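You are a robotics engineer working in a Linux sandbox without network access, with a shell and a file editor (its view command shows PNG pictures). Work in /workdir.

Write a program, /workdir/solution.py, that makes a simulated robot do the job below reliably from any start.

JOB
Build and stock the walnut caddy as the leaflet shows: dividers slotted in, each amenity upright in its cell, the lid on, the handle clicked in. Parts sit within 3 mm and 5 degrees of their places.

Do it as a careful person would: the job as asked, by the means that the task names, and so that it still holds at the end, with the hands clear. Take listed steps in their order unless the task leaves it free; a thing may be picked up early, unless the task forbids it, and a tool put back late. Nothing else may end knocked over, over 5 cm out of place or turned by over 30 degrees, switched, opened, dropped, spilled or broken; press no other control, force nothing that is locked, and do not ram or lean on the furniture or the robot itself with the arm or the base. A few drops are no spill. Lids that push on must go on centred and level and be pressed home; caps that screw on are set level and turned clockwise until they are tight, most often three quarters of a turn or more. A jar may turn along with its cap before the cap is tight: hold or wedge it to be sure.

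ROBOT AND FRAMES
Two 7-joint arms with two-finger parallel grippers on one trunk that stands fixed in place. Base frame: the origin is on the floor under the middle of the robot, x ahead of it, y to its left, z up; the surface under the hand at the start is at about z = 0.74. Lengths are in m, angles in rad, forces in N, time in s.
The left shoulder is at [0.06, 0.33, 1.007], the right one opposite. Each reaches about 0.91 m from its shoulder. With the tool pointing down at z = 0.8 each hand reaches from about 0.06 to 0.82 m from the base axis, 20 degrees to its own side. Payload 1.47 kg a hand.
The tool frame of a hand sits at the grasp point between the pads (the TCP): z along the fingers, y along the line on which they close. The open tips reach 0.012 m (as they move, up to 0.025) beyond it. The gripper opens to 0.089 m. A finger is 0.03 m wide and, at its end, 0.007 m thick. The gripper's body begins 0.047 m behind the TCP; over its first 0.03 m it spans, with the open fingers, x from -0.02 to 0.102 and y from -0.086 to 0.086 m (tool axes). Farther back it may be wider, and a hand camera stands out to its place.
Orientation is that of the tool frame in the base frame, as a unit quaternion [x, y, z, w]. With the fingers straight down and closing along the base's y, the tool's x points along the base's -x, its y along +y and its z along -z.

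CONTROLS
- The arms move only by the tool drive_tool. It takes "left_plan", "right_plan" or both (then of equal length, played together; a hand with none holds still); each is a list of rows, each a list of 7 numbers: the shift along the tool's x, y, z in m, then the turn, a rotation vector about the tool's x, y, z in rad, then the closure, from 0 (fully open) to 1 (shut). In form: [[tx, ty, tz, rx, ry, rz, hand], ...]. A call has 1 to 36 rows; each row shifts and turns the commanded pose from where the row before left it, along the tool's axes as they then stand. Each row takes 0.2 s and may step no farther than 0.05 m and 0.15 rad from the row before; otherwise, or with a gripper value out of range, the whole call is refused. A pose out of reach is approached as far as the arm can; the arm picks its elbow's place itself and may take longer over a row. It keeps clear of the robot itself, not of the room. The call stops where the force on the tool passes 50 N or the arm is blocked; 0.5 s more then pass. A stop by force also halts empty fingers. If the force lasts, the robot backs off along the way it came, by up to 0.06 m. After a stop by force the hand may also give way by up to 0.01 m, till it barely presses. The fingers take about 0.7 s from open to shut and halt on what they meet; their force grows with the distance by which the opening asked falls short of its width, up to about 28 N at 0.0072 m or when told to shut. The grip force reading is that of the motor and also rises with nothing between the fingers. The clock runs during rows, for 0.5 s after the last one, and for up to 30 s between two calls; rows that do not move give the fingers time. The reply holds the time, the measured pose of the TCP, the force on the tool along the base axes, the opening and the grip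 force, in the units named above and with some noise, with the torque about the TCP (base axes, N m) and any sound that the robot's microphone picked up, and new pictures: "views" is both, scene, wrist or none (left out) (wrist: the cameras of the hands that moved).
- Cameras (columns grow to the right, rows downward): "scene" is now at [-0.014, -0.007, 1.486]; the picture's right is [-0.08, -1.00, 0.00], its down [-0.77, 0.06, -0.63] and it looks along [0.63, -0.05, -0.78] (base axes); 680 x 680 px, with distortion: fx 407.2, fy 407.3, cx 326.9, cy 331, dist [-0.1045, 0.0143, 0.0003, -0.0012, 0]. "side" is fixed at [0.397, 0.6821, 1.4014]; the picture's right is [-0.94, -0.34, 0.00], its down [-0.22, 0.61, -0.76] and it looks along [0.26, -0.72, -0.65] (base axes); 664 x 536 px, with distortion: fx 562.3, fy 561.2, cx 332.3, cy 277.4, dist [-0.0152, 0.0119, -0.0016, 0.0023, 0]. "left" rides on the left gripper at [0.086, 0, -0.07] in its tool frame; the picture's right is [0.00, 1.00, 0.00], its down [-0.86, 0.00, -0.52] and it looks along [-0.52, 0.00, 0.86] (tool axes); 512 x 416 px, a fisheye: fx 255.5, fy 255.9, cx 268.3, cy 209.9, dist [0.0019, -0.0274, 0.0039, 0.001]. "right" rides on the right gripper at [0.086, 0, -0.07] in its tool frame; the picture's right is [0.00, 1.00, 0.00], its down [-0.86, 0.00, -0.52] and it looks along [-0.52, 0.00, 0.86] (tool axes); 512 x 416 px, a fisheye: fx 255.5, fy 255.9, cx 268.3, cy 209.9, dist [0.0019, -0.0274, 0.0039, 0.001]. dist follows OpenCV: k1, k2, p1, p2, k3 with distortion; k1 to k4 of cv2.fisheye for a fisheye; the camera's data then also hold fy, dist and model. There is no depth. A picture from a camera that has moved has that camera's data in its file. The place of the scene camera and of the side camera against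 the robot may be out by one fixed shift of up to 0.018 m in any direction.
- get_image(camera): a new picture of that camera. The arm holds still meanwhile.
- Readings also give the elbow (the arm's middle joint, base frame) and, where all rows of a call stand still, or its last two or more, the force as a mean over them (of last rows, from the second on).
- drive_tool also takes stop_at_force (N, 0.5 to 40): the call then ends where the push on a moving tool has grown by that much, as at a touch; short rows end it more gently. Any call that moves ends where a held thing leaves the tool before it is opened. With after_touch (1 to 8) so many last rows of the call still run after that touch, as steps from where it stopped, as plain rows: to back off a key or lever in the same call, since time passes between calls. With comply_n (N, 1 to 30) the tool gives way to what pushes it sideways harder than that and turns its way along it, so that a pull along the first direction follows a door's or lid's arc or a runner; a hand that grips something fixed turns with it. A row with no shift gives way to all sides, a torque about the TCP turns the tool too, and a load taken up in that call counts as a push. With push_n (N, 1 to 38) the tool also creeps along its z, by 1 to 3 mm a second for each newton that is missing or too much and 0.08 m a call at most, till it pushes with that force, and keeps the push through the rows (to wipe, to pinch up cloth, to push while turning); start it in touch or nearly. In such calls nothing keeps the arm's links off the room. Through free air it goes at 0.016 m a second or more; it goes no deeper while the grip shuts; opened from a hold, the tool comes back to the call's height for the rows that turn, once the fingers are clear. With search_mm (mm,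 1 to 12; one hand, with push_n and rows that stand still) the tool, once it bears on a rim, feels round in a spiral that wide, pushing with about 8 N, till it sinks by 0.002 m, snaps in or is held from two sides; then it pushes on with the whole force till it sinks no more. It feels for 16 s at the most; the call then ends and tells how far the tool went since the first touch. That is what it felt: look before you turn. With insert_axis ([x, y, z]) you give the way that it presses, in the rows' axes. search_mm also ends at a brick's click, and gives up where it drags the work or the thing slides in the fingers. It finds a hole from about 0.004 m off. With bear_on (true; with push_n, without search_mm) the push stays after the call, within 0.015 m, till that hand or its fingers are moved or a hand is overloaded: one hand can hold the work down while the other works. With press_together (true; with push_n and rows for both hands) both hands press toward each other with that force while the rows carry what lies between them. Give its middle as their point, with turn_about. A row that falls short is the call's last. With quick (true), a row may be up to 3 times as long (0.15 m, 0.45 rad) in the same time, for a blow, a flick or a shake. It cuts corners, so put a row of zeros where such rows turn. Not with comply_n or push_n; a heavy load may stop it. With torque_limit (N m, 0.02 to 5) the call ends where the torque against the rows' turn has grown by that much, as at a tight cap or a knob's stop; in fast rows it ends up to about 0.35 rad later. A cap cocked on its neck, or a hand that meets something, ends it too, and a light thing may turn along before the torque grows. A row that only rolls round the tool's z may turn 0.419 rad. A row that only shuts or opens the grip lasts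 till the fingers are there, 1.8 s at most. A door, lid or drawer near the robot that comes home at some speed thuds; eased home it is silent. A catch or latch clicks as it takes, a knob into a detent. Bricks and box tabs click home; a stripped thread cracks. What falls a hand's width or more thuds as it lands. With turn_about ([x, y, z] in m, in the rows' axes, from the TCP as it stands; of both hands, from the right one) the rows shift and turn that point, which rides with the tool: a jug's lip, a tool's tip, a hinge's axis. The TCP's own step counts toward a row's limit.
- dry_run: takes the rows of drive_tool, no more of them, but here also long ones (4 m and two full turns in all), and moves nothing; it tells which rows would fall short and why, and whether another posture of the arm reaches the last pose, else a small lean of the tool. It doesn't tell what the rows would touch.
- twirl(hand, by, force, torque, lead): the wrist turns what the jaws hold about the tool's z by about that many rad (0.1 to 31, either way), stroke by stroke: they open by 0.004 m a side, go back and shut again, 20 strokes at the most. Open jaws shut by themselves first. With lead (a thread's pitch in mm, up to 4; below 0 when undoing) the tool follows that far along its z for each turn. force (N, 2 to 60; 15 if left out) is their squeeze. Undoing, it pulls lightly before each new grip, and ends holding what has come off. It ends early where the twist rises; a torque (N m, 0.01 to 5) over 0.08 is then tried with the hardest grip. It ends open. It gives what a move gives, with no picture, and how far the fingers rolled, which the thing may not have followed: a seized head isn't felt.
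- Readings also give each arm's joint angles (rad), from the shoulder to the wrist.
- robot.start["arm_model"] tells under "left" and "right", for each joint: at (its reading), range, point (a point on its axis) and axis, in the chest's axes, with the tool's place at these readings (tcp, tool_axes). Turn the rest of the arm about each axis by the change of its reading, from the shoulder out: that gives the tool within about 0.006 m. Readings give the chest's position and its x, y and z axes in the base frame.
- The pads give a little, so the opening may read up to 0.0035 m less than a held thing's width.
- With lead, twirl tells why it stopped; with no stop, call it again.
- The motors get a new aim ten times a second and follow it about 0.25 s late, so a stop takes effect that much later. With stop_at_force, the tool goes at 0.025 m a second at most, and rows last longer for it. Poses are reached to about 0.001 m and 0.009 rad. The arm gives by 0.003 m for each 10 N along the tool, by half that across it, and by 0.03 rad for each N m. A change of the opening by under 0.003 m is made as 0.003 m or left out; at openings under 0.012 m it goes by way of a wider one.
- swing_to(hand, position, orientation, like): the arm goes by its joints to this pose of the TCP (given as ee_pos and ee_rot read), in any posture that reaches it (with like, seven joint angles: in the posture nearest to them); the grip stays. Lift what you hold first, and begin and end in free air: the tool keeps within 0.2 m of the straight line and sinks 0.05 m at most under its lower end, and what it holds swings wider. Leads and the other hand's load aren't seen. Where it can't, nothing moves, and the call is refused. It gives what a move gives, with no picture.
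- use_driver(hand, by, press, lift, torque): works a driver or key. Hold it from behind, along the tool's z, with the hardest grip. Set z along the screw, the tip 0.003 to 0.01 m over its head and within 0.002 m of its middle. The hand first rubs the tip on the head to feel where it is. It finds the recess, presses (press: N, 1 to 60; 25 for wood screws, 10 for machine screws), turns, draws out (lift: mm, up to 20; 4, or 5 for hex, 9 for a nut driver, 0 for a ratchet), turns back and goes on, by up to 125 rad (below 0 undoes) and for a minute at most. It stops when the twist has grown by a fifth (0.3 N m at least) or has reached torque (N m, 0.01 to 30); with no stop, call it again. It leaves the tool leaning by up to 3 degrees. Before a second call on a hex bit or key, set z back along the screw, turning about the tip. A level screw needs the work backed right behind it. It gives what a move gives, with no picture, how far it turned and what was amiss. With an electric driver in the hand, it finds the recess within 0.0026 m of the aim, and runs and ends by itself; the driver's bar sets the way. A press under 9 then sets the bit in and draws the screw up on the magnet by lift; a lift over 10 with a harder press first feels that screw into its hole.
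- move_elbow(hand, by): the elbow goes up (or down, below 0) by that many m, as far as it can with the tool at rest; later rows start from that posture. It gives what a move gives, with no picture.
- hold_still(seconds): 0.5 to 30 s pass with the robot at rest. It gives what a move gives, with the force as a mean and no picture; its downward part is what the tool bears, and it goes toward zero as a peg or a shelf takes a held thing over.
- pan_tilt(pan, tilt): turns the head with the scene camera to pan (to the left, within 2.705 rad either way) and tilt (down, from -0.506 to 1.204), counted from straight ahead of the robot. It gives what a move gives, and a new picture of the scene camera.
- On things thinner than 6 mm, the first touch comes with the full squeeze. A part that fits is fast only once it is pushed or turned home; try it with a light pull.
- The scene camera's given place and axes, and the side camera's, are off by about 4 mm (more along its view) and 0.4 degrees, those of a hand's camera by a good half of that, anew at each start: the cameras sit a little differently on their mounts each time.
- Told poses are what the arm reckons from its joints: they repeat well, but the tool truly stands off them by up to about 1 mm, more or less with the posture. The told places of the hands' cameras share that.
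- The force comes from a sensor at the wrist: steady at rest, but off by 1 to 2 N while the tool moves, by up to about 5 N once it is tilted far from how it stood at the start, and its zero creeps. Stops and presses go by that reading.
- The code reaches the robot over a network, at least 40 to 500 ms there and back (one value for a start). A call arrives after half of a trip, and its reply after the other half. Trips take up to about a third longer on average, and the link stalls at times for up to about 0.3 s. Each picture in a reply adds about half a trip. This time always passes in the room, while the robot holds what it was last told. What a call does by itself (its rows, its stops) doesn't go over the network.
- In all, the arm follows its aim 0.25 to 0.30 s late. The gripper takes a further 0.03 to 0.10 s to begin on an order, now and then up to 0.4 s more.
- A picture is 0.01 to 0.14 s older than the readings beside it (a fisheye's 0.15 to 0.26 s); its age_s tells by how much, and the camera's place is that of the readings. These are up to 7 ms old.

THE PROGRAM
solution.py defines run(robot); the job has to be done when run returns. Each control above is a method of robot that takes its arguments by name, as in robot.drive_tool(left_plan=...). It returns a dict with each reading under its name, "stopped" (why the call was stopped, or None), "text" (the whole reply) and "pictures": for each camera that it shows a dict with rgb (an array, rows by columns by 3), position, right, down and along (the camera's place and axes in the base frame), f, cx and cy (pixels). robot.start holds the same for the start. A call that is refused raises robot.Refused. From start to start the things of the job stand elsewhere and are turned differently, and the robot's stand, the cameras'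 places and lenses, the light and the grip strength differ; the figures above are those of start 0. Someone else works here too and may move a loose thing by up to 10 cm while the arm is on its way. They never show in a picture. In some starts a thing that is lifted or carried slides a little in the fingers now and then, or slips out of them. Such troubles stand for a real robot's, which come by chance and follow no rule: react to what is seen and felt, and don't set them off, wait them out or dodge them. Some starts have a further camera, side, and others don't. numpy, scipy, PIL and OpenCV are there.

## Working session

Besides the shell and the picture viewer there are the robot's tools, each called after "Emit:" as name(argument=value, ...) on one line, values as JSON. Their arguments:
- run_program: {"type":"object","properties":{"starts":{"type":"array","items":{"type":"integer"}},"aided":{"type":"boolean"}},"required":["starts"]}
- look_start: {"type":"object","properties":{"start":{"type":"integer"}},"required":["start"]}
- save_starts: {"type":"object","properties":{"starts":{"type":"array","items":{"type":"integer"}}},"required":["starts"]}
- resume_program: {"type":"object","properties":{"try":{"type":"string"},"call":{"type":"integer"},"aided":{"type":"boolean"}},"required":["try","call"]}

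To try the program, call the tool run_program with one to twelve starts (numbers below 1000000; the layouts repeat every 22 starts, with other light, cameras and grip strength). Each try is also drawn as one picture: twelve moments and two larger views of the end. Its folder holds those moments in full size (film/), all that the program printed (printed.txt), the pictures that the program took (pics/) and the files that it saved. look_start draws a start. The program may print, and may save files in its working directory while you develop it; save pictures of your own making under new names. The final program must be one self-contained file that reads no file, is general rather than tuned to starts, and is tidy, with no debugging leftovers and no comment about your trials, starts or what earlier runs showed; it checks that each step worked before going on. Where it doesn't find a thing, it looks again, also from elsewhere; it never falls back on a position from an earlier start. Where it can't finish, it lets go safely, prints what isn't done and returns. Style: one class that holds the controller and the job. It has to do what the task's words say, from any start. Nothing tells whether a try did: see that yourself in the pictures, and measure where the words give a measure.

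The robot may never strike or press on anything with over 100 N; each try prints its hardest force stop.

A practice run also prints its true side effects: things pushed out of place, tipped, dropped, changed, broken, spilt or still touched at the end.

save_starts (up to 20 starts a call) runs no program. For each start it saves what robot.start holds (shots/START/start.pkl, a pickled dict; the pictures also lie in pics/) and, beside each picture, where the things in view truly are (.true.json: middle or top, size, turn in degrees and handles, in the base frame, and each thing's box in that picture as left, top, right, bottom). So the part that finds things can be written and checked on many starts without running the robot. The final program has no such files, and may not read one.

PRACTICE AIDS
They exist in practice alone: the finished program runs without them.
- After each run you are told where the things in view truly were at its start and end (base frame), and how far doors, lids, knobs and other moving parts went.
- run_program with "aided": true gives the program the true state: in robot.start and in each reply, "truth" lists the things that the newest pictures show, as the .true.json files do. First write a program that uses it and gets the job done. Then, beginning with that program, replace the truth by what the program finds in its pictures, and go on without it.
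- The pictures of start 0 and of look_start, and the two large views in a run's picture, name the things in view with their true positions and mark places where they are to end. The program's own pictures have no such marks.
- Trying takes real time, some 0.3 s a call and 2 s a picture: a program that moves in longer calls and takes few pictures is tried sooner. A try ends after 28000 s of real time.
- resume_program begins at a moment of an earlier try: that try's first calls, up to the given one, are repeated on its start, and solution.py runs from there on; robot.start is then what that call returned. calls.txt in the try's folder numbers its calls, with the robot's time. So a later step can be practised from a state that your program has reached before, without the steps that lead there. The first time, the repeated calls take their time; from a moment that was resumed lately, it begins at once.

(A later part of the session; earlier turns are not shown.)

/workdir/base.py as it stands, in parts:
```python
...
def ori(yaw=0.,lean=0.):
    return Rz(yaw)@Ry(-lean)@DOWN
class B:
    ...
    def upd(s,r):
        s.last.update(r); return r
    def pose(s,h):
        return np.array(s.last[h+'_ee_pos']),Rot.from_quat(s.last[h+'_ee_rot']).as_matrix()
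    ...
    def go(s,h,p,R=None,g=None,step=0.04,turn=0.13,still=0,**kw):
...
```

Emit:
run_program(starts=[0])

```text
start 0: the program ran to its end; ended at 36 s after 26 calls; force stops 0; side effects: none; picture: runs/004_start0/film.png
truly, at the start (base frame, m): long divider middle [0.68, 0.035, 0.767], turned -90.0 degrees; long divider middle [0.718, 0.035, 0.767], turned -90.0 degrees; short divider middle [0.605, 0.345, 0.767], turned 0.0 degrees; short divider middle [0.605, 0.3, 0.767], turned 0.0 degrees; short divider middle [0.605, 0.255, 0.767], turned 0.0 degrees; mouth rinse middle [0.731, -0.272, 0.798], turned -110.0 degrees; hair balm middle [0.731, -0.128, 0.798], turned -95.0 degrees; bath foam middle [0.655, -0.293, 0.798], turned 106.0 degrees; hand cream middle [0.731, -0.2, 0.798], turned -65.0 degrees; sewing kit carton middle [0.569, -0.272, 0.785], turned -97.0 degrees; shoe sponge carton middle [0.65, -0.2, 0.785], turned -92.0 degrees; cotton buds carton middle [0.569, -0.2, 0.785], turned -87.0 degrees; shaving foam carton middle [0.65, -0.128, 0.785], turned -82.0 degrees; face scrub pot middle [0.509, -0.252, 0.775], turned -52.0 degrees; body butter pot middle [0.428, -0.223, 0.763], turned -104.0 degrees; foot soak pot middle [0.569, -0.128, 0.775], turned -90.0 degrees
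truly, at the end (base frame, m): long divider middle [0.68, 0.035, 0.767], turned -90.0 degrees; long divider middle [0.718, 0.035, 0.767], turned -90.0 degrees; short divider middle [0.605, 0.345, 0.767], turned 0.0 degrees; short divider middle [0.605, 0.3, 0.767], turned 0.0 degrees; short divider middle [0.605, 0.255, 0.767], turned 0.0 degrees; mouth rinse middle [0.731, -0.272, 0.798], turned -110.0 degrees; hair balm middle [0.731, -0.128, 0.798], turned -95.0 degrees; bath foam middle [0.655, -0.293, 0.798], turned 106.0 degrees; hand cream middle [0.731, -0.2, 0.798], turned -65.0 degrees; sewing kit carton middle [0.569, -0.272, 0.785], turned -97.0 degrees; shoe sponge carton middle [0.65, -0.2, 0.785], turned -92.0 degrees; cotton buds carton middle [0.569, -0.2, 0.785], turned -87.0 degrees; shaving foam carton middle [0.65, -0.128, 0.785], turned -82.0 degrees; face scrub pot middle [0.509, -0.252, 0.775], turned -52.0 degrees; body butter pot middle [0.428, -0.223, 0.763], turned -104.0 degrees; foot soak pot middle [0.569, -0.128, 0.775], turned -90.0 degrees
ger_gap: 0.0888
right_finger_force: 0.2
right_joint angles: [1.464, -0.473, -0.873, 2.086, -0.363, 1.388, -2.423]
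right_elbow: [0.0888, -0.437, 1.283]
left joints allow a turn about the tool's z of: [0.524, -6.283]
chest position: [0.0, 0.0002, 1.0069]
chest axes: [[1.0, 0.0, 0.0], [0.0, 1.0, 0.0], [0.0, 0.0, 1.0]]
head pan, tilt: [-0.08, 0.888]
right t 5.0 to [ 0.45 -0.4   1.05] err [-0.4 -0.7  0.7] [ 0.004 -0.002  0.002] None [0.0, 0.3, 0.1] 0.0888
right t 8.8 to [0.52  0.035 1.   ] err [ 1.7  0.1 -2.5] [-0.004  0.004 -0.002] None [0.4, -0.1, 0.2] 0.0888
right t 11.1 to [0.7  0.05 0.98] err [-46.7  -3.7   4.7] [0.0019 0.1339 0.0005] None [-0.2, 0.3, -0.5] 0.0888
right t 13.4 to [ 0.78 -0.03  0.9 ] err [ 0.2 -0.5  1.4] [-0.0044 -0.0055  0.0009] None [-0.2, 0.3, 0.3] 0.0888
right t 15.0 to [ 0.8  -0.03  0.96] err [-11.9  -2.1 -36.1] [ 0.0024 -0.0035 -0.0014] None [0.4, -0.1, -0.6] 0.0888
right t 16.6 to [0.8  0.1  0.96] err [ -11.9 -130.5  -35.6] [ 0.0024 -0.0055 -0.0014] None [-0.3, 0.0, 0.3] 0.0888
right t 18.2 to [0.6   0.035 0.92 ] err [182.6 -64.2   4.8] [ 0.0016 -0.8909 -0.0024] None [0.1, 0.1, 0.0] 0.0888
right t 20.8 to [0.58  0.035 0.84 ] err [-0.3 -0.9  0.9] [ 0.002 -0.002 -0.004] None [0.1, 0.0, 0.6] 0.0888
right t 22.6 to [0.62  0.035 0.84 ] err [-10.5  -0.1  -0.4] [-0.004  0.006  0.006] None [0.3, 0.2, 0.4] 0.0888
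right t 26.6 to [ 0.55 -0.02  0.82] err [-1.  -0.1  0.5] [ 0.     -0.0028 -0.0079] None [0.5, 0.0, 0.3] 0.0888
right t 31.4 to [ 0.55 -0.02  0.95] err [1.  0.1 0. ] [0.002 0.004 0.004] None [0.3, 0.0, 0.0] 0.0
right t 35.5 to [ 0.45 -0.4   1.05] err [-0.3  0.1  0.1] [ 0.006 -0.002  0.004] None [0.1, 0.4, -0.1] 0.0448
clock: 35.5
left_ee_pos: [0.4508, 0.4491, 1.0497]
left_ee_rot: [0.0, 1.0, 0.0, 0.0]
left_ft_force: [0.3, 0.4, -0.1]
left_ft_torque: [-0.06, 0.03, -0.01]
left_finger_gap: 0.0888
left_finger_force: 0.1
left_joint angles: [0.939, -0.518, -0.986, 2.033, -0.431, 1.428, -3.058]
left_elbow: [0.0239, 0.453, 1.2758]
right_ee_pos: [0.4497, -0.3999, 1.0501]
right_ee_rot: [-0.002, 1.0, 0.003, 0.001]
right_ft_force: [0.1, 0.4, -0.1]
right_ft_torque: [-0.06, 0.02, 0.0]
right_finger_gap: 0.0448
right_finger_force: 0.1
right_joint angles: [1.801, -1.449, -0.85, 1.963, -1.115, 2.159, -2.335]
right_elbow: [0.1641, -0.5999, 1.077]
right joints allow a turn about the tool's z of: [6.109, -0.873]
chest position: [0.0, 0.0003, 1.0069]
chest axes: [[1.0, -0.0001, 0.0], [0.0001, 1.0, -0.0001], [0.0, 0.0001, 1.0]]
head pan, tilt: [-0.08, 0.888]
```

```bash
cd /workdir; ls runs/004_start0 runs/004_start0/pics; head -5 runs/004_start0/printed.txt; cat runs/004_start0/calls.txt | cut -c1-250
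```

```text
runs/004_start0:
calls.txt
film
film.png
pics
printed.txt
solution.py

runs/004_start0/pics:
000_left.json
000_left.png
000_right.json
000_right.png
000_scene.json
000_scene.png
000_side.json
000_side.png
003_scene.json
003_scene.png
005_right.json
005_right.png
008_right.json
008_right.png
010_right.json
010_right.png
012_right.json
012_right.png
015_right.json
015_right.png
017_right.json
017_right.png
019_right.json
019_right.png
022_right.json
022_right.png
024_right.json
024_right.png
027_right.json
027_right.png
028_side.json
028_side.png
030_right.json
030_right.png
['Refused', 'start']
left t 2.9 to [0.45 0.45 1.05] err [ 0.7 -0.8 -0.4] [0. 0. 0.] None [-0.4, 0.1, -0.1] 0.0888
clock: 2.9
left_ee_pos: [0.4507, 0.4492, 1.0496]
left_ee_rot: [0.0, 1.0, 0.0, 0.0]
1 2.9 s drive_tool
2 5.0 s drive_tool
3 5.4 s get_image
4 8.8 s drive_tool
5 9.2 s get_image
6 11.1 s drive_tool
7 11.4 s get_image
8 13.4 s drive_tool
9 13.8 s get_image
10 15.0 s drive_tool
11 15.4 s get_image
12 16.6 s drive_tool
13 17.0 s get_image
14 18.2 s drive_tool
15 18.6 s get_image
16 20.8 s drive_tool
17 21.1 s get_image
18 22.6 s drive_tool
19 22.9 s get_image
20 26.6 s drive_tool
21 26.9 s get_image
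22 31.4 s drive_tool
23 31.7 s get_image
24 32.3 s get_image
25 35.5 s drive_tool
26 35.9 s get_image
```

View /workdir/runs/004_start0/film.png

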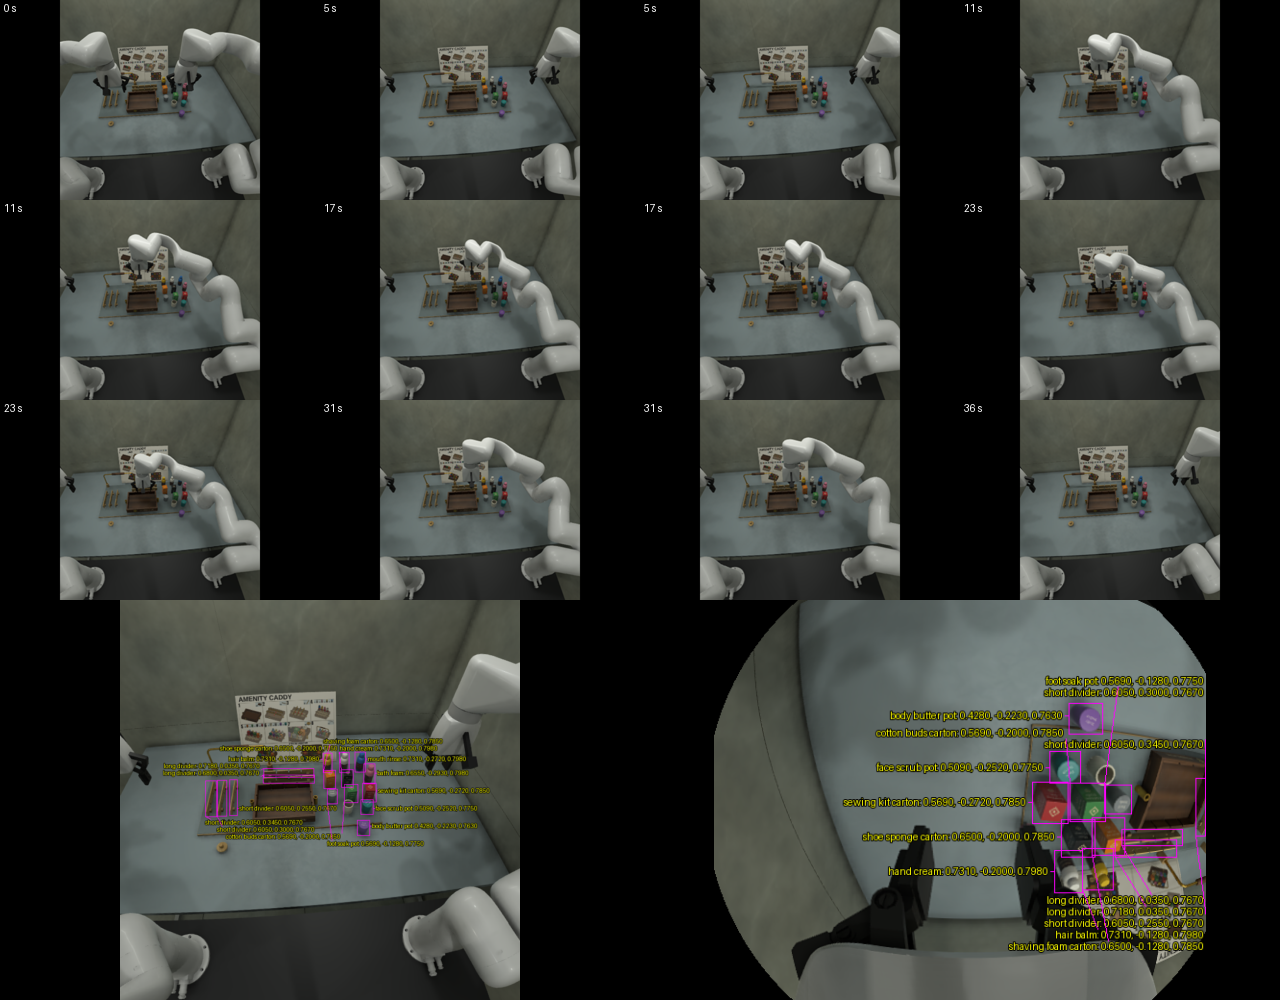

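```bash
cd /workdir && cat > mont.py <<'E'
import sys
from PIL import Image, ImageDraw
def mont(files,out,cols=3,scale=1.0,rot=False,crop=None):
    ims=[Image.open(f).convert('RGB') for f in files]
    if crop: ims=[i.crop(crop) for i in ims]
    if rot: ims=[i.rotate(180) for i in ims]
    ims=[i.resize((int(i.width*scale),int(i.height*scale)),Image.LANCZOS) for i in ims]
    w=max(i.width for i in ims);h=max(i.height for i in ims)
    W=Image.new('RGB',(w*min(cols,len(ims)),h*((len(ims)+cols-1)//cols)))
    for k,i in enumerate(ims):
        W.paste(i,((k%cols)*w,(k//cols)*h)); ImageDraw.Draw(W).text(((k%cols)*w+3,(k//cols)*h+3),files[k].split('/')[-1],fill=(255,255,0))
    W.save(out)
E
python3 -c "
from mont import mont
d='runs/004_start0/pics/'
mont([d+f'{i:03d}_right.png' for i in (10,12)],'v/a.png',2,1.9,True)
mont([d+f'{i:03d}_right.png' for i in (5,19,22,24,27,30)],'v/b.png',3,1.25)
"
```

```text
(no output)
```

View /workdir/v/a.png

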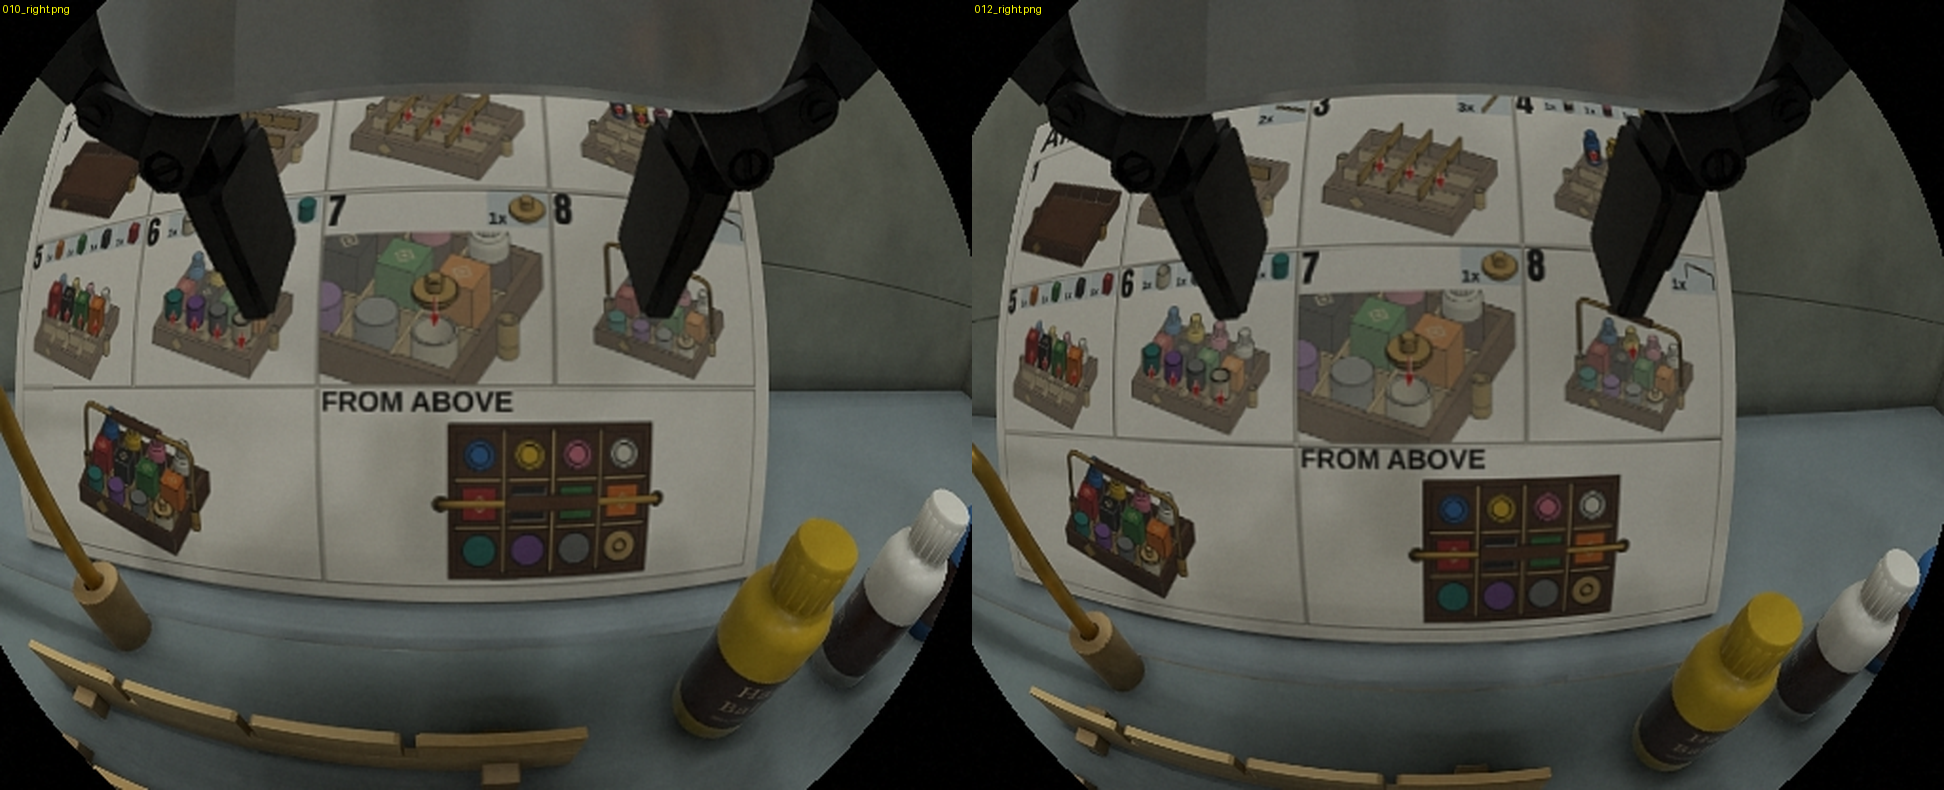

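View /workdir/v/b.png

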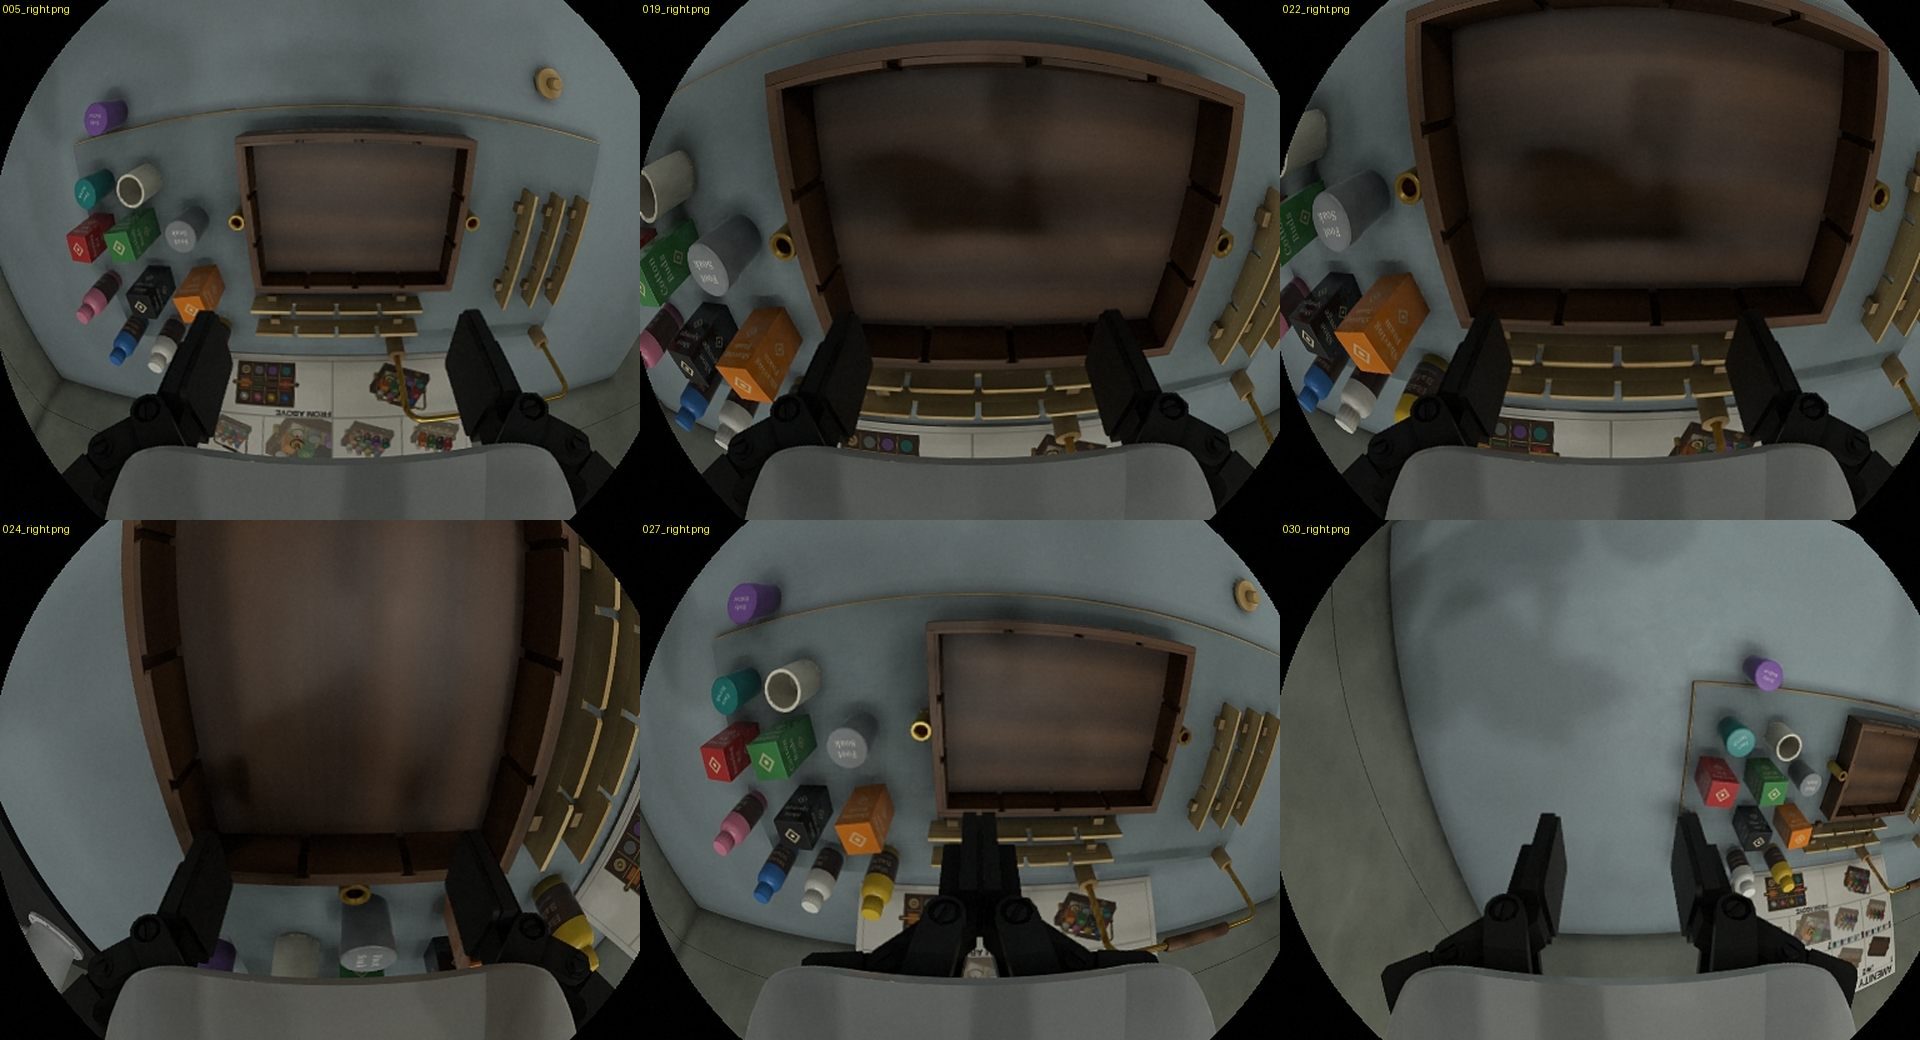

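```bash
cd /workdir && cat > e1.py <<'E'
def run(robot):
    b=B(robot)
    def show(r,h='right'):
        t=r['text'].split('\n')
        print('    ',r[h+'_joint angles'],r[h+'_elbow'],[l for l in t if not any(l.startswith(k) for k in ('clock','left_','right_','chest','head'))])
    r=b.go('left',[0.45,0.45,1.05],ori());show(r,'left')
    r=b.go('right',[0.45,-0.4,1.05],ori());show(r)
    for p,R in [([0.52,0.035,1.0],ori()),([0.58,0.035,0.84],ori()),([0.62,0.035,0.84],ori()),([0.66,0.035,0.84],ori()),([0.70,0.035,0.84],ori()),([0.66,0.035,0.84],ori(1.57)),([0.72,0.035,0.84],ori(1.57)),([0.60,0.035,0.84],ori(0)),([0.6,0.035,0.84],ori(-1.57)),([0.72,0.035,0.84],ori(-1.57)),([0.6,-0.2,0.92],ori(0)),([0.75,-0.25,0.92],ori(0)),([0.6,-0.2,0.92],ori(0))]:
        p0,R0=b.pose('right')
        rows=b.rows(p0,R0,np.array(p),R,0.)
        d=robot.dry_run(right_plan=rows)
        print('DRY',{k:v for k,v in d.items() if k!='pictures' and not k.startswith(('left','right','chest','head'))})
        r=b.go('right',p,R);show(r)
    for i in range(3):
        r=b.go('right',[0.6,-0.2,0.92],ori(0),still=2)
    r=b.upd(robot.hold_still(seconds=1));print(r['right_ee_pos'],r['right_ee_rot'])
    for i in range(3):
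        r=b.upd(robot.drive_tool(right_plan=[[0,0,0,0,0,0,0]]));print(r['right_ee_pos'],r['right_ee_rot'])
    for i in range(5):
        r=b.upd(robot.drive_tool(right_plan=[[0.0003,0,0,0,0,0.002,0]]));print(r['right_ee_pos'],r['right_ee_rot'])
    print(r.keys())
E
cat base.py e1.py > solution.py
```

```text
(no output)
```

Emit:
run_program(starts=[0])

```text
start 0: the program ran to its end; ended at 51 s after 40 calls; force stops 0; side effects: none; picture: runs/005_start0/film.png
truly, at the start (base frame, m): long divider middle [0.68, 0.035, 0.767], turned -90.0 degrees; long divider middle [0.718, 0.035, 0.767], turned -90.0 degrees; short divider middle [0.605, 0.345, 0.767], turned 0.0 degrees; short divider middle [0.605, 0.3, 0.767], turned 0.0 degrees; short divider middle [0.605, 0.255, 0.767], turned 0.0 degrees; mouth rinse middle [0.731, -0.272, 0.798], turned -110.0 degrees; hair balm middle [0.731, -0.128, 0.798], turned -95.0 degrees; bath foam middle [0.655, -0.293, 0.798], turned 106.0 degrees; hand cream middle [0.731, -0.2, 0.798], turned -65.0 degrees; sewing kit carton middle [0.569, -0.272, 0.785], turned -97.0 degrees; shoe sponge carton middle [0.65, -0.2, 0.785], turned -92.0 degrees; cotton buds carton middle [0.569, -0.2, 0.785], turned -87.0 degrees; shaving foam carton middle [0.65, -0.128, 0.785], turned -82.0 degrees; face scrub pot middle [0.509, -0.252, 0.775], turned -52.0 degrees; body butter pot middle [0.428, -0.223, 0.763], turned -104.0 degrees; foot soak pot middle [0.569, -0.128, 0.775], turned -90.0 degrees
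truly, at the end (base frame, m): long divider middle [0.68, 0.035, 0.767], turned -90.0 degrees; long divider middle [0.718, 0.035, 0.767], turned -90.0 degrees; short divider middle [0.605, 0.345, 0.767], turned 0.0 degrees; short divider middle [0.605, 0.3, 0.767], turned 0.0 degrees; short divider middle [0.605, 0.255, 0.767], turned 0.0 degrees; mouth rinse middle [0.731, -0.272, 0.798], turned -110.0 degrees; hair balm middle [0.731, -0.128, 0.798], turned -95.0 degrees; bath foam middle [0.655, -0.293, 0.798], turned 106.0 degrees; hand cream middle [0.731, -0.2, 0.798], turned -65.0 degrees; sewing kit carton middle [0.569, -0.272, 0.785], turned -97.0 degrees; shoe sponge carton middle [0.65, -0.2, 0.785], turned -92.0 degrees; cotton buds carton middle [0.569, -0.2, 0.785], turned -87.0 degrees; shaving foam carton middle [0.65, -0.128, 0.785], turned -82.0 degrees; face scrub pot middle [0.509, -0.252, 0.775], turned -52.0 degrees; body butter pot middle [0.428, -0.223, 0.763], turned -104.0 degrees; foot soak pot middle [0.569, -0.128, 0.775], turned -90.0 degrees
73, -1.403, 1.621, -0.473] [0.352, -0.3021, 1.0562] ['right hand out of reach, approached as far as the arm can: row 1 (row 1: joint 1 at its end (1 is at the shoulder); short by 0.029 m and 0.0 rad)', "right joints allow a turn about the tool's z of: [3.491, -2.443]"]
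DRY {'stopped': None, 'text': 'every row is in reach', 'every row is in reach': ''}
right t 30.3 to [ 0.6  -0.2   0.92] err [ 0.5 -0.2  0.5] [ 0.004 -0.002  0.006] None [0.1, -0.4, 0.2] 0.0888
     [2.386, -1.374, -1.332, 1.66, -1.347, 1.784, -2.196] [0.3022, -0.4881, 1.0768] ["right joints allow a turn about the tool's z of: [5.76, -0.873]"]
DRY {'stopped': None, 'text': 'every row is in reach', 'every row is in reach': ''}
right t 32.5 to [ 0.75 -0.25  0.92] err [-0.2  0.3  0.5] [-0.006  0.002 -0.004] None [0.1, 0.7, 0.1] 0.0888
     [2.894, -1.328, -1.499, 0.66, -1.48, 1.808, -2.709] [0.348, -0.349, 1.0811] ["right joints allow a turn about the tool's z of: [5.76, -0.349]"]
DRY {'stopped': None, 'text': 'every row is in reach', 'every row is in reach': ''}
right t 35.3 to [ 0.6  -0.2   0.92] err [ 1.2 -1.4 -0.3] [0.    0.    0.006] None [0.0, -0.2, 0.1] 0.0888
     [2.384, -1.368, -1.337, 1.656, -1.344, 1.782, -2.199] [0.3018, -0.4882, 1.0779] ["right joints allow a turn about the tool's z of: [5.76, -0.873]"]
right t 37.5 to [ 0.6  -0.2   0.92] err [-0.9  1.  -0.3] [ 0.     0.    -0.004] None [0.2, 0.3, -0.1] 0.0888
right t 39.0 to [ 0.6  -0.2   0.92] err [ 0.4 -0.2 -0.3] [ 0.     0.    -0.004] None [0.1, -0.2, 0.3] 0.0888
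right t 40.4 to [ 0.6  -0.2   0.92] err [ 0.3 -0.2 -0.3] [0.    0.    0.006] None [0.1, 0.2, 0.2] 0.0888
[0.6003, -0.2002, 0.9197] [-0.003, 1.0, 0.0, 0.0]
[0.6003, -0.2002, 0.9197] [-0.003, 1.0, 0.0, 0.0]
[0.6003, -0.2002, 0.9197] [-0.003, 1.0, 0.0, 0.0]
[0.6003, -0.2002, 0.9197] [-0.003, 1.0, 0.0, 0.0]
[0.6003, -0.2002, 0.9197] [-0.003, 1.0, 0.0, 0.0]
[0.5991, -0.2001, 0.9197] [-0.003, 1.0, 0.0, 0.0]
[0.5991, -0.2, 0.9195] [0.002, 1.0, 0.0, 0.0]
[0.5991, -0.2, 0.9196] [0.002, 1.0, 0.0, 0.0]
[0.598, -0.2, 0.9197] [0.002, 1.0, 0.0, 0.0]
dict_keys(['stopped', 'text', 'clock', 'left_ee_pos', 'left_ee_rot', 'left_ft_force', 'left_ft_torque', 'left_finger_gap', 'left_finger_force', 'left_joint angles', 'left_elbow', 'right_ee_pos', 'right_ee_rot', 'right_ft_force', 'right_ft_torque', 'right_finger_gap', 'right_finger_force', 'right_joint angles', 'right_elbow', "right joints allow a turn about the tool's z of", 'chest position', 'chest axes', 'head pan, tilt', 'pictures'])
```

```bash
cd /workdir; cat runs/005*/printed.txt | cut -c1-900
```

```text
left t 2.1 to [0.45 0.45 1.05] err [ 1.2 -0.8  0.1] [-0.004  0.    -0.004] None [0.2, -0.9, 0.3] 0.0888
     [0.944, -0.52, -0.991, 2.03, -0.429, 1.429, -3.061] [0.0251, 0.4529, 1.276] ["left joints allow a turn about the tool's z of: [0.524, -6.283]"]
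right t 4.9 to [ 0.45 -0.4   1.05] err [-0.3  1.2  0.5] [0. 0. 0.] None [-0.1, -0.1, -0.1] 0.0888
     [1.216, -0.728, -1.011, 2.051, -0.599, 1.538, -2.777] [0.0411, -0.509, 1.2439] ["right joints allow a turn about the tool's z of: [6.283, -0.698]"]
DRY {'stopped': None, 'text': 'every row is in reach', 'every row is in reach': ''}
right t 9.4 to [0.52  0.035 1.   ] err [ 0.5 -2.2 -0.1] [-0.002  0.     0.   ] None [0.3, 0.1, -0.1] 0.0888
     [3.033, -0.653, -2.011, 1.408, -0.588, 1.445, -2.129] [0.2601, -0.304, 1.2261] ["right joints allow a turn about the tool's z of: [5.061, -1.047]"]
DRY {'stopped': None, 'text': 'every row is in reach', 'every row is in reach': ''}
right t 11.7 to [0.58  0.035 0.84 ] err [ 0.2 -0.3 -0.8] [-0.002  0.002  0.002] None [0.1, 0.1, -0.4] 0.0888
     [3.061, -1.049, -2.014, 1.368, -0.948, 1.306, -2.061] [0.3279, -0.3039, 1.1329] ["right joints allow a turn about the tool's z of: [5.061, -1.047]"]
DRY {'stopped': None, 'text': 'right hand would fall short: row 1 (row 1: joint 1 at its end (1 is at the shoulder); short by 0.008 m and 0.0 rad; another posture of the arm reaches the last pose)'}
right t 14.0 to [0.62  0.035 0.84 ] err [-7.6 -0.1  0.3] [ 0.002 -0.002 -0.004] None [-0.1, 0.0, 0.3] 0.0888
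     [3.061, -1.414, -1.566, 1.171, -1.428, 1.634, -2.044] [0.353, -0.3009, 1.0529] ['right hand out of reach, approached as far as the arm can: row 1 (row 1: joint 1 at its end (1 is at the shoulder); short by 0.008 m and 0.0 rad)', "right joints allow a turn about the tool's z of: [5.061, -0.873]"]
DRY {'stopped': None, 'text': 'right hand would fall short: row 1, 2 (row 1: joint 1 at its end (1 is at the shoulder); short by 0.024 m and 0.0 rad; another posture of the arm reaches the last pose)'}
right t 15.4 to [0.66  0.035 0.84 ] err [-47.6  -0.1   0.3] [ 0.002 -0.002 -0.004] None [0.0, 0.2, 0.2] 0.0888
     [3.061, -1.414, -1.566, 1.171, -1.428, 1.634, -2.044] [0.353, -0.3009, 1.0529] ['right hand out of reach, approached as far as the arm can: row 1 (row 1: joint 1 at its end (1 is at the shoulder); short by 0.024 m and 0.0 rad)', "right joints allow a turn about the tool's z of: [5.061, -0.873]"]
DRY {'stopped': None, 'text': 'right hand would fall short: row 1, 2, 3 (row 1: joint 1 at its end (1 is at the shoulder); short by 0.028 m and 0.0 rad; no clear posture reaches the last pose from here; it does with the tool turned by [0.367, -0.367, 0.0] rad about the base axes)'}
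right t 16.8 to [0.7   0.035 0.84 ] err [-86.6  -0.2   0.2] [ 0.002 -0.002 -0.004] None [0.0, -0.3, 0.2] 0.0888
     [3.063, -1.414, -1.566, 1.164, -1.428, 1.635, -2.047] [0.353, -0.3, 1.053] ['right hand out of reach, approached as far as the arm can: row 1 (row 1: joint 1 at its end (1 is at the shoulder); short by 0.028 m and 0.0 rad)', "right joints allow a turn about the tool's z of: [5.061, -0.873]"]
DRY {'stopped': None, 'text': 'right hand would fall short: row 1, 2, 3, 9, 11, 13 (row 1: joint 1 at its end (1 is at the shoulder); short by 0.002 m and 0.07 rad; another posture of the arm reaches the last pose)'}
right t 18.2 to [0.66  0.035 0.84 ] err [-43.8  -1.3   0. ] [ 0.0031 -0.     -1.514 ] None [0.0, 0.0, 0.4] 0.0888
     [3.067, -1.424, -1.553, 1.154, -1.443, 1.644, -2.114] [0.3528, -0.3001, 1.0511] ['right hand out of reach, approached as far as the arm can: row 1 (row 1: joint 1 at its end (1 is at the shoulder); short by 0.002 m and 0.07 rad)', "right joints allow a turn about the tool's z of: [5.061, -0.873]"]
DRY {'stopped': None, 'text': 'right hand would fall short: row 1, 2, 3, 4, 5, 6, 7, 10 (row 1: joint 1 at its end (1 is at the shoulder); short by 0.007 m and 0.105 rad; no clear posture reaches the last pose from here; it does with the tool turned by [0.0, -0.524, 0.0] rad about the base axes)'}
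right t 19.6 to [0.72  0.035 0.84 ] err [-102.8   -2.6    0.4] [ 0.0047 -0.0016 -1.498 ] None [-0.2, 0.1, -0.2] 0.0888
     [3.065, -1.422, -1.553, 1.152, -1.443, 1.642, -2.133] [0.3528, -0.3001, 1.0511] ['right hand out of reach, approached as far as the arm can: row 1 (row 1: joint 1 at its end (1 is at the shoulder); short by 0.007 m and 0.105 rad)', "right joints allow a turn about the tool's z of: [5.061, -0.873]"]
DRY {'stopped': None, 'text': 'every row is in reach', 'every row is in reach': ''}
right t 21.0 to [0.6   0.035 0.84 ] err [0.  0.3 0.1] [ 0.002 -0.004  0.006] None [0.2, 0.0, 0.2] 0.0888
     [3.026, -1.417, -1.55, 1.244, -1.435, 1.635, -2.012] [0.354, -0.311, 1.0529] ["right joints allow a turn about the tool's z of: [5.061, -1.047]"]
DRY {'stopped': None, 'text': 'every row is in reach', 'every row is in reach': ''}
right t 24.9 to [0.6   0.035 0.84 ] err [ 0.6 -0.8  0.1] [ 0.0042  0.0014 -0.0121] None [-0.1, -0.1, 0.7] 0.0888
     [3.028, -1.379, -1.606, 1.239, -1.375, 1.599, -0.436] [0.3521, -0.311, 1.0609] ["right joints allow a turn about the tool's z of: [3.491, -2.618]"]
DRY {'stopped': None, 'text': 'right hand would fall short: row 1, 2, 3 (row 1: joint 1 at its end (1 is at the shoulder); short by 0.029 m and 0.0 rad; no clear posture reaches the last pose from here; it does with the tool turned by [0.367, -0.367, 0.0] rad about the base axes)'}
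right t 26.3 to [0.72  0.035 0.84 ] err [-108.7    0.     0. ] [ 0.0028  0.0028 -0.0065] None [-0.3, 0.1, 0.3] 0.0888
     [3.06, -1.4, -1.587, 1.173, -1.403, 1.621, -0.473] [0.352, -0.3021, 1.0562] ['right hand out of reach, approached as far as the arm can: row 1 (row 1: joint 1 at its end (1 is at the shoulder); short by 0.029 m and 0.0 rad)', "right joints allow a turn about the tool's z of: [3.491, -2.443]"]
DRY {'stopped': None, 'text': 'every row is in reach', 'every row is in reach': ''}
right t 30.3 to [ 0.6  -0.2   0.92] err [ 0.5 -0.2  0.5] [ 0.004 -0.002  0.006] None [0.1, -0.4, 0.2] 0.0888
     [2.386, -1.374, -1.332, 1.66, -1.347, 1.784, -2.196] [0.3022, -0.4881, 1.0768] ["right joints allow a turn about the tool's z of: [5.76, -0.873]"]
DRY {'stopped': None, 'text': 'every row is in reach', 'every row is in reach': ''}
right t 32.5 to [ 0.75 -0.25  0.92] err [-0.2  0.3  0.5] [-0.006  0.002 -0.004] None [0.1, 0.7, 0.1] 0.0888
     [2.894, -1.328, -1.499, 0.66, -1.48, 1.808, -2.709] [0.348, -0.349, 1.0811] ["right joints allow a turn about the tool's z of: [5.76, -0.349]"]
DRY {'stopped': None, 'text': 'every row is in reach', 'every row is in reach': ''}
right t 35.3 to [ 0.6  -0.2   0.92] err [ 1.2 -1.4 -0.3] [0.    0.    0.006] None [0.0, -0.2, 0.1] 0.0888
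     [2.384, -1.368, -1.337, 1.656, -1.344, 1.782, -2.199] [0.3018, -0.4882, 1.0779] ["right joints allow a turn about the tool's z of: [5.76, -0.873]"]
right t 37.5 to [ 0.6  -0.2   0.92] err [-0.9  1.  -0.3] [ 0.     0.    -0.004] None [0.2, 0.3, -0.1] 0.0888
right t 39.0 to [ 0.6  -0.2   0.92] err [ 0.4 -0.2 -0.3] [ 0.     0.    -0.004] None [0.1, -0.2, 0.3] 0.0888
right t 40.4 to [ 0.6  -0.2   0.92] err [ 0.3 -0.2 -0.3] [0.    0.    0.006] None [0.1, 0.2, 0.2] 0.0888
[0.6003, -0.2002, 0.9197] [-0.003, 1.0, 0.0, 0.0]
[0.6003, -0.2002, 0.9197] [-0.003, 1.0, 0.0, 0.0]
[0.6003, -0.2002, 0.9197] [-0.003, 1.0, 0.0, 0.0]
[0.6003, -0.2002, 0.9197] [-0.003, 1.0, 0.0, 0.0]
[0.6003, -0.2002, 0.9197] [-0.003, 1.0, 0.0, 0.0]
[0.5991, -0.2001, 0.9197] [-0.003, 1.0, 0.0, 0.0]
[0.5991, -0.2, 0.9195] [0.002, 1.0, 0.0, 0.0]
[0.5991, -0.2, 0.9196] [0.002, 1.0, 0.0, 0.0]
[0.598, -0.2, 0.9197] [0.002, 1.0, 0.0, 0.0]
dict_keys(['stopped', 'text', 'clock', 'left_ee_pos', 'left_ee_rot', 'left_ft_force', 'left_ft_torque', 'left_finger_gap', 'left_finger_force', 'left_joint angles', 'left_elbow', 'right_ee_pos', 'right_ee_rot', 'right_ft_force', 'right_ft_torque', 'right_finger_gap', 'right_finger_force', 'right_joint angles', 'right_elbow', "right joints allow a turn about the tool's z of", 'chest position', 'chest axes', 'head pan, tilt', 'pictures'])
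```

```bash
cd /workdir && cat >> base.py <<'E'
def rotv(v):
    return cv2.Rodrigues(np.asarray(v,float))[0]
class Kin:
    def __init__(s,start,h):
        m=start['arm_model'][h]
        s.q0=np.array(m['at']);s.pt=np.array(m['point'])+np.array(start['chest position']);s.ax=np.array(m['axis']);s.ax/=np.linalg.norm(s.ax,axis=1)[:,None]
        s.lo,s.hi=np.array(m['range']).T
        s.tcp=np.array(m['tcp'])+np.array(start['chest position']);s.R0=Rot.from_matrix(np.array(m['tool_axes']).T).as_matrix()
    def fk(s,q):
        R=np.eye(3);t=np.zeros(3);P=[];A=[]
        for i in range(7):
            P.append(R@s.pt[i]+t);A.append(R@s.ax[i])
            Q=rotv(s.ax[i]*(q[i]-s.q0[i]))
            t=t+R@(s.pt[i]-Q@s.pt[i]);R=R@Q
        return R@s.tcp+t,R@s.R0,np.array(P),np.array(A)
    def ik(s,p,R,q,it=100):
        q=np.array(q,float)
        for _ in range(it):
            p1,R1,P,A=s.fk(q)
            e=np.r_[p-p1,0.3*cv2.Rodrigues(R@R1.T)[0].ravel()]
            if np.linalg.norm(e)<2e-4: return q,True
            J=np.r_[np.cross(A,p1-P).T,0.3*A.T]
            d=J.T@np.linalg.solve(J@J.T+1e-4*np.eye(6),e)
            q=np.clip(q+d*min(1,0.3/np.abs(d).max()),s.lo+0.02,s.hi-0.02)
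        return q,False
E
cat > k.py <<'E'
from base import *
np.set_printoptions(precision=3,suppress=True,linewidth=200)
d=pickle.load(open('shots/0/start.pkl','rb'))
K=Kin(d,'right');L=Kin(d,'left')
print(K.fk([3.061, -1.414, -1.566, 1.171, -1.428, 1.634, -2.044])[:2])
print(K.fk([0,0,0,0.4,0,0,0]))
print(L.fk([0,0,0,0.4,0,0,0]))
for k,sg in((K,-1),(L,1)):
  for p in [(0.45,0.3,1.0),(0.4,0.3,0.8),(0.6,0.3,0.8),(0.75,0.3,0.8),(0.6,0.0,0.8),(0.35,0.0,0.8),(0.6,-0.1,0.8)]:
    for s in ([0,0.3,0,2,0,1.3,-3],[0,0.3,0,2,0,1.3,3],[0,0.3,0,2,3,-1.3,0],[0,0.3,0,2,-3,-1.3,0]):
        q,ok=k.ik(np.array(p)*[1,sg,1],ori(),s)
        if ok: print(p,q,k.fk(q)[2][3])
E
python3 k.py
```

```text
(array([0.612, 0.035, 0.84 ]), array([[-1.   ,  0.002,  0.001],
       [ 0.002,  1.   ,  0.002],
       [-0.001,  0.002, -1.   ]]))
(array([ 0.201, -0.33 ,  1.902]), array([[-0.921, -0.   ,  0.389],
       [-0.   , -1.   , -0.   ],
       [ 0.389, -0.   ,  0.921]]), array([[ 0.06 , -0.33 ,  1.007],
       [ 0.06 , -0.33 ,  1.007],
       [ 0.06 , -0.33 ,  1.3  ],
       [ 0.113, -0.33 ,  1.3  ],
       [ 0.175, -0.33 ,  1.645],
       [ 0.175, -0.33 ,  1.645],
       [ 0.142, -0.33 ,  1.764]]), array([[ 0.   ,  0.   ,  1.   ],
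       [ 0.   ,  1.   ,  0.   ],
       [ 0.   , -0.   ,  1.   ],
       [ 0.   ,  1.   ,  0.   ],
       [ 0.39 , -0.   ,  0.921],
       [-0.   ,  1.   ,  0.   ],
       [ 0.389, -0.   ,  0.921]]))
(array([0.2  , 0.33 , 1.902]), array([[-0.921, -0.   ,  0.389],
       [ 0.   , -1.   , -0.   ],
       [ 0.389,  0.   ,  0.921]]), array([[0.06 , 0.33 , 1.007],
       [0.06 , 0.33 , 1.007],
       [0.06 , 0.33 , 1.3  ],
       [0.112, 0.33 , 1.3  ],
       [0.174, 0.33 , 1.645],
       [0.174, 0.33 , 1.645],
       [0.142, 0.33 , 1.764]]), array([[ 0.   ,  0.   , -1.   ],
       [ 0.   ,  1.   ,  0.   ],
       [ 0.   ,  0.   , -1.   ],
       [ 0.   ,  1.   ,  0.   ],
       [-0.389,  0.   , -0.921],
       [ 0.   ,  1.   ,  0.   ],
       [-0.389,  0.   , -0.921]]))
(0.4, 0.3, 0.8) [-0.079  0.333  0.204  2.146  3.034 -0.671  0.197] [ 0.205 -0.331  1.267]
(0.4, 0.3, 0.8) [ 0.254  0.333 -0.204  2.146 -3.034 -0.671 -0.023] [ 0.203 -0.304  1.267]
(0.6, 0.3, 0.8) [-0.052  0.459  0.115  1.942 -0.075  0.744 -3.034] [ 0.237 -0.333  1.246]
(0.6, 0.3, 0.8) [ 0.385  0.485 -0.356  1.938  0.238  0.76   3.034] [ 0.234 -0.279  1.243]
(0.6, 0.3, 0.8) [ 0.006  0.995  0.115  1.02   3.034 -1.132  0.114] [ 0.334 -0.322  1.123]
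(0.6, 0.3, 0.8) [ 0.104  0.995 -0.115  1.02  -3.034 -1.132 -0.004] [ 0.333 -0.307  1.123]
(0.75, 0.3, 0.8) [-0.043  0.987  0.157  1.039 -0.145  1.125 -3.034] [ 0.333 -0.333  1.125]
(0.75, 0.3, 0.8) [ 0.245  1.016 -0.376  1.031  0.349  1.151  3.034] [ 0.331 -0.282  1.12 ]
(0.6, 0.0, 0.8) [ 0.436  0.742  0.149  1.472 -0.124  0.936 -2.522] [ 0.271 -0.223  1.188]
(0.35, 0.0, 0.8) [ 0.472  0.199  0.373  2.354 -0.127  0.606 -2.199] [ 0.146 -0.265  1.284]
(0.35, 0.0, 0.8) [ 0.691  0.611  0.232  1.707  2.964 -0.843  1.001] [ 0.214 -0.187  1.217]
(0.35, 0.0, 0.8) [ 0.945  0.605 -0.14   1.705 -3.034 -0.839  0.758] [ 0.189 -0.164  1.218]
(0.6, -0.1, 0.8) [ 0.584  0.984  0.16   1.044 -0.148  1.123 -2.405] [ 0.283 -0.172  1.126]
(0.4, 0.3, 0.8) [-0.078  0.333  0.204  2.146  3.034 -0.672  0.198] [0.205 0.331 1.267]
(0.4, 0.3, 0.8) [ 0.255  0.333 -0.204  2.146 -3.034 -0.672 -0.022] [0.202 0.304 1.267]
(0.6, 0.3, 0.8) [-0.05   0.459  0.114  1.943 -0.075  0.744 -3.034] [0.237 0.333 1.246]
(0.6, 0.3, 0.8) [ 0.387  0.485 -0.357  1.938  0.239  0.76   3.034] [0.234 0.279 1.243]
(0.6, 0.3, 0.8) [ 0.006  0.995  0.115  1.02   3.034 -1.131  0.115] [0.334 0.322 1.123]
(0.6, 0.3, 0.8) [ 0.105  0.995 -0.115  1.02  -3.034 -1.131 -0.004] [0.333 0.307 1.123]
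(0.75, 0.3, 0.8) [-0.042  0.987  0.155  1.04  -0.144  1.125 -3.034] [0.333 0.333 1.125]
(0.75, 0.3, 0.8) [ 0.246  1.016 -0.377  1.032  0.349  1.151  3.034] [0.331 0.282 1.12 ]
(0.6, 0.0, 0.8) [ 0.436  0.743  0.149  1.471 -0.125  0.937 -2.521] [0.271 0.223 1.188]
(0.35, 0.0, 0.8) [ 0.472  0.2    0.373  2.353 -0.127  0.607 -2.198] [0.146 0.265 1.284]
(0.35, 0.0, 0.8) [ 0.692  0.612  0.232  1.706  2.964 -0.844  1.001] [0.214 0.187 1.217]
(0.35, 0.0, 0.8) [ 0.946  0.606 -0.14   1.704 -3.034 -0.839  0.759] [0.189 0.165 1.218]
(0.6, -0.1, 0.8) [ 0.585  0.986  0.16   1.042 -0.147  1.124 -2.404] [0.283 0.173 1.126]
```

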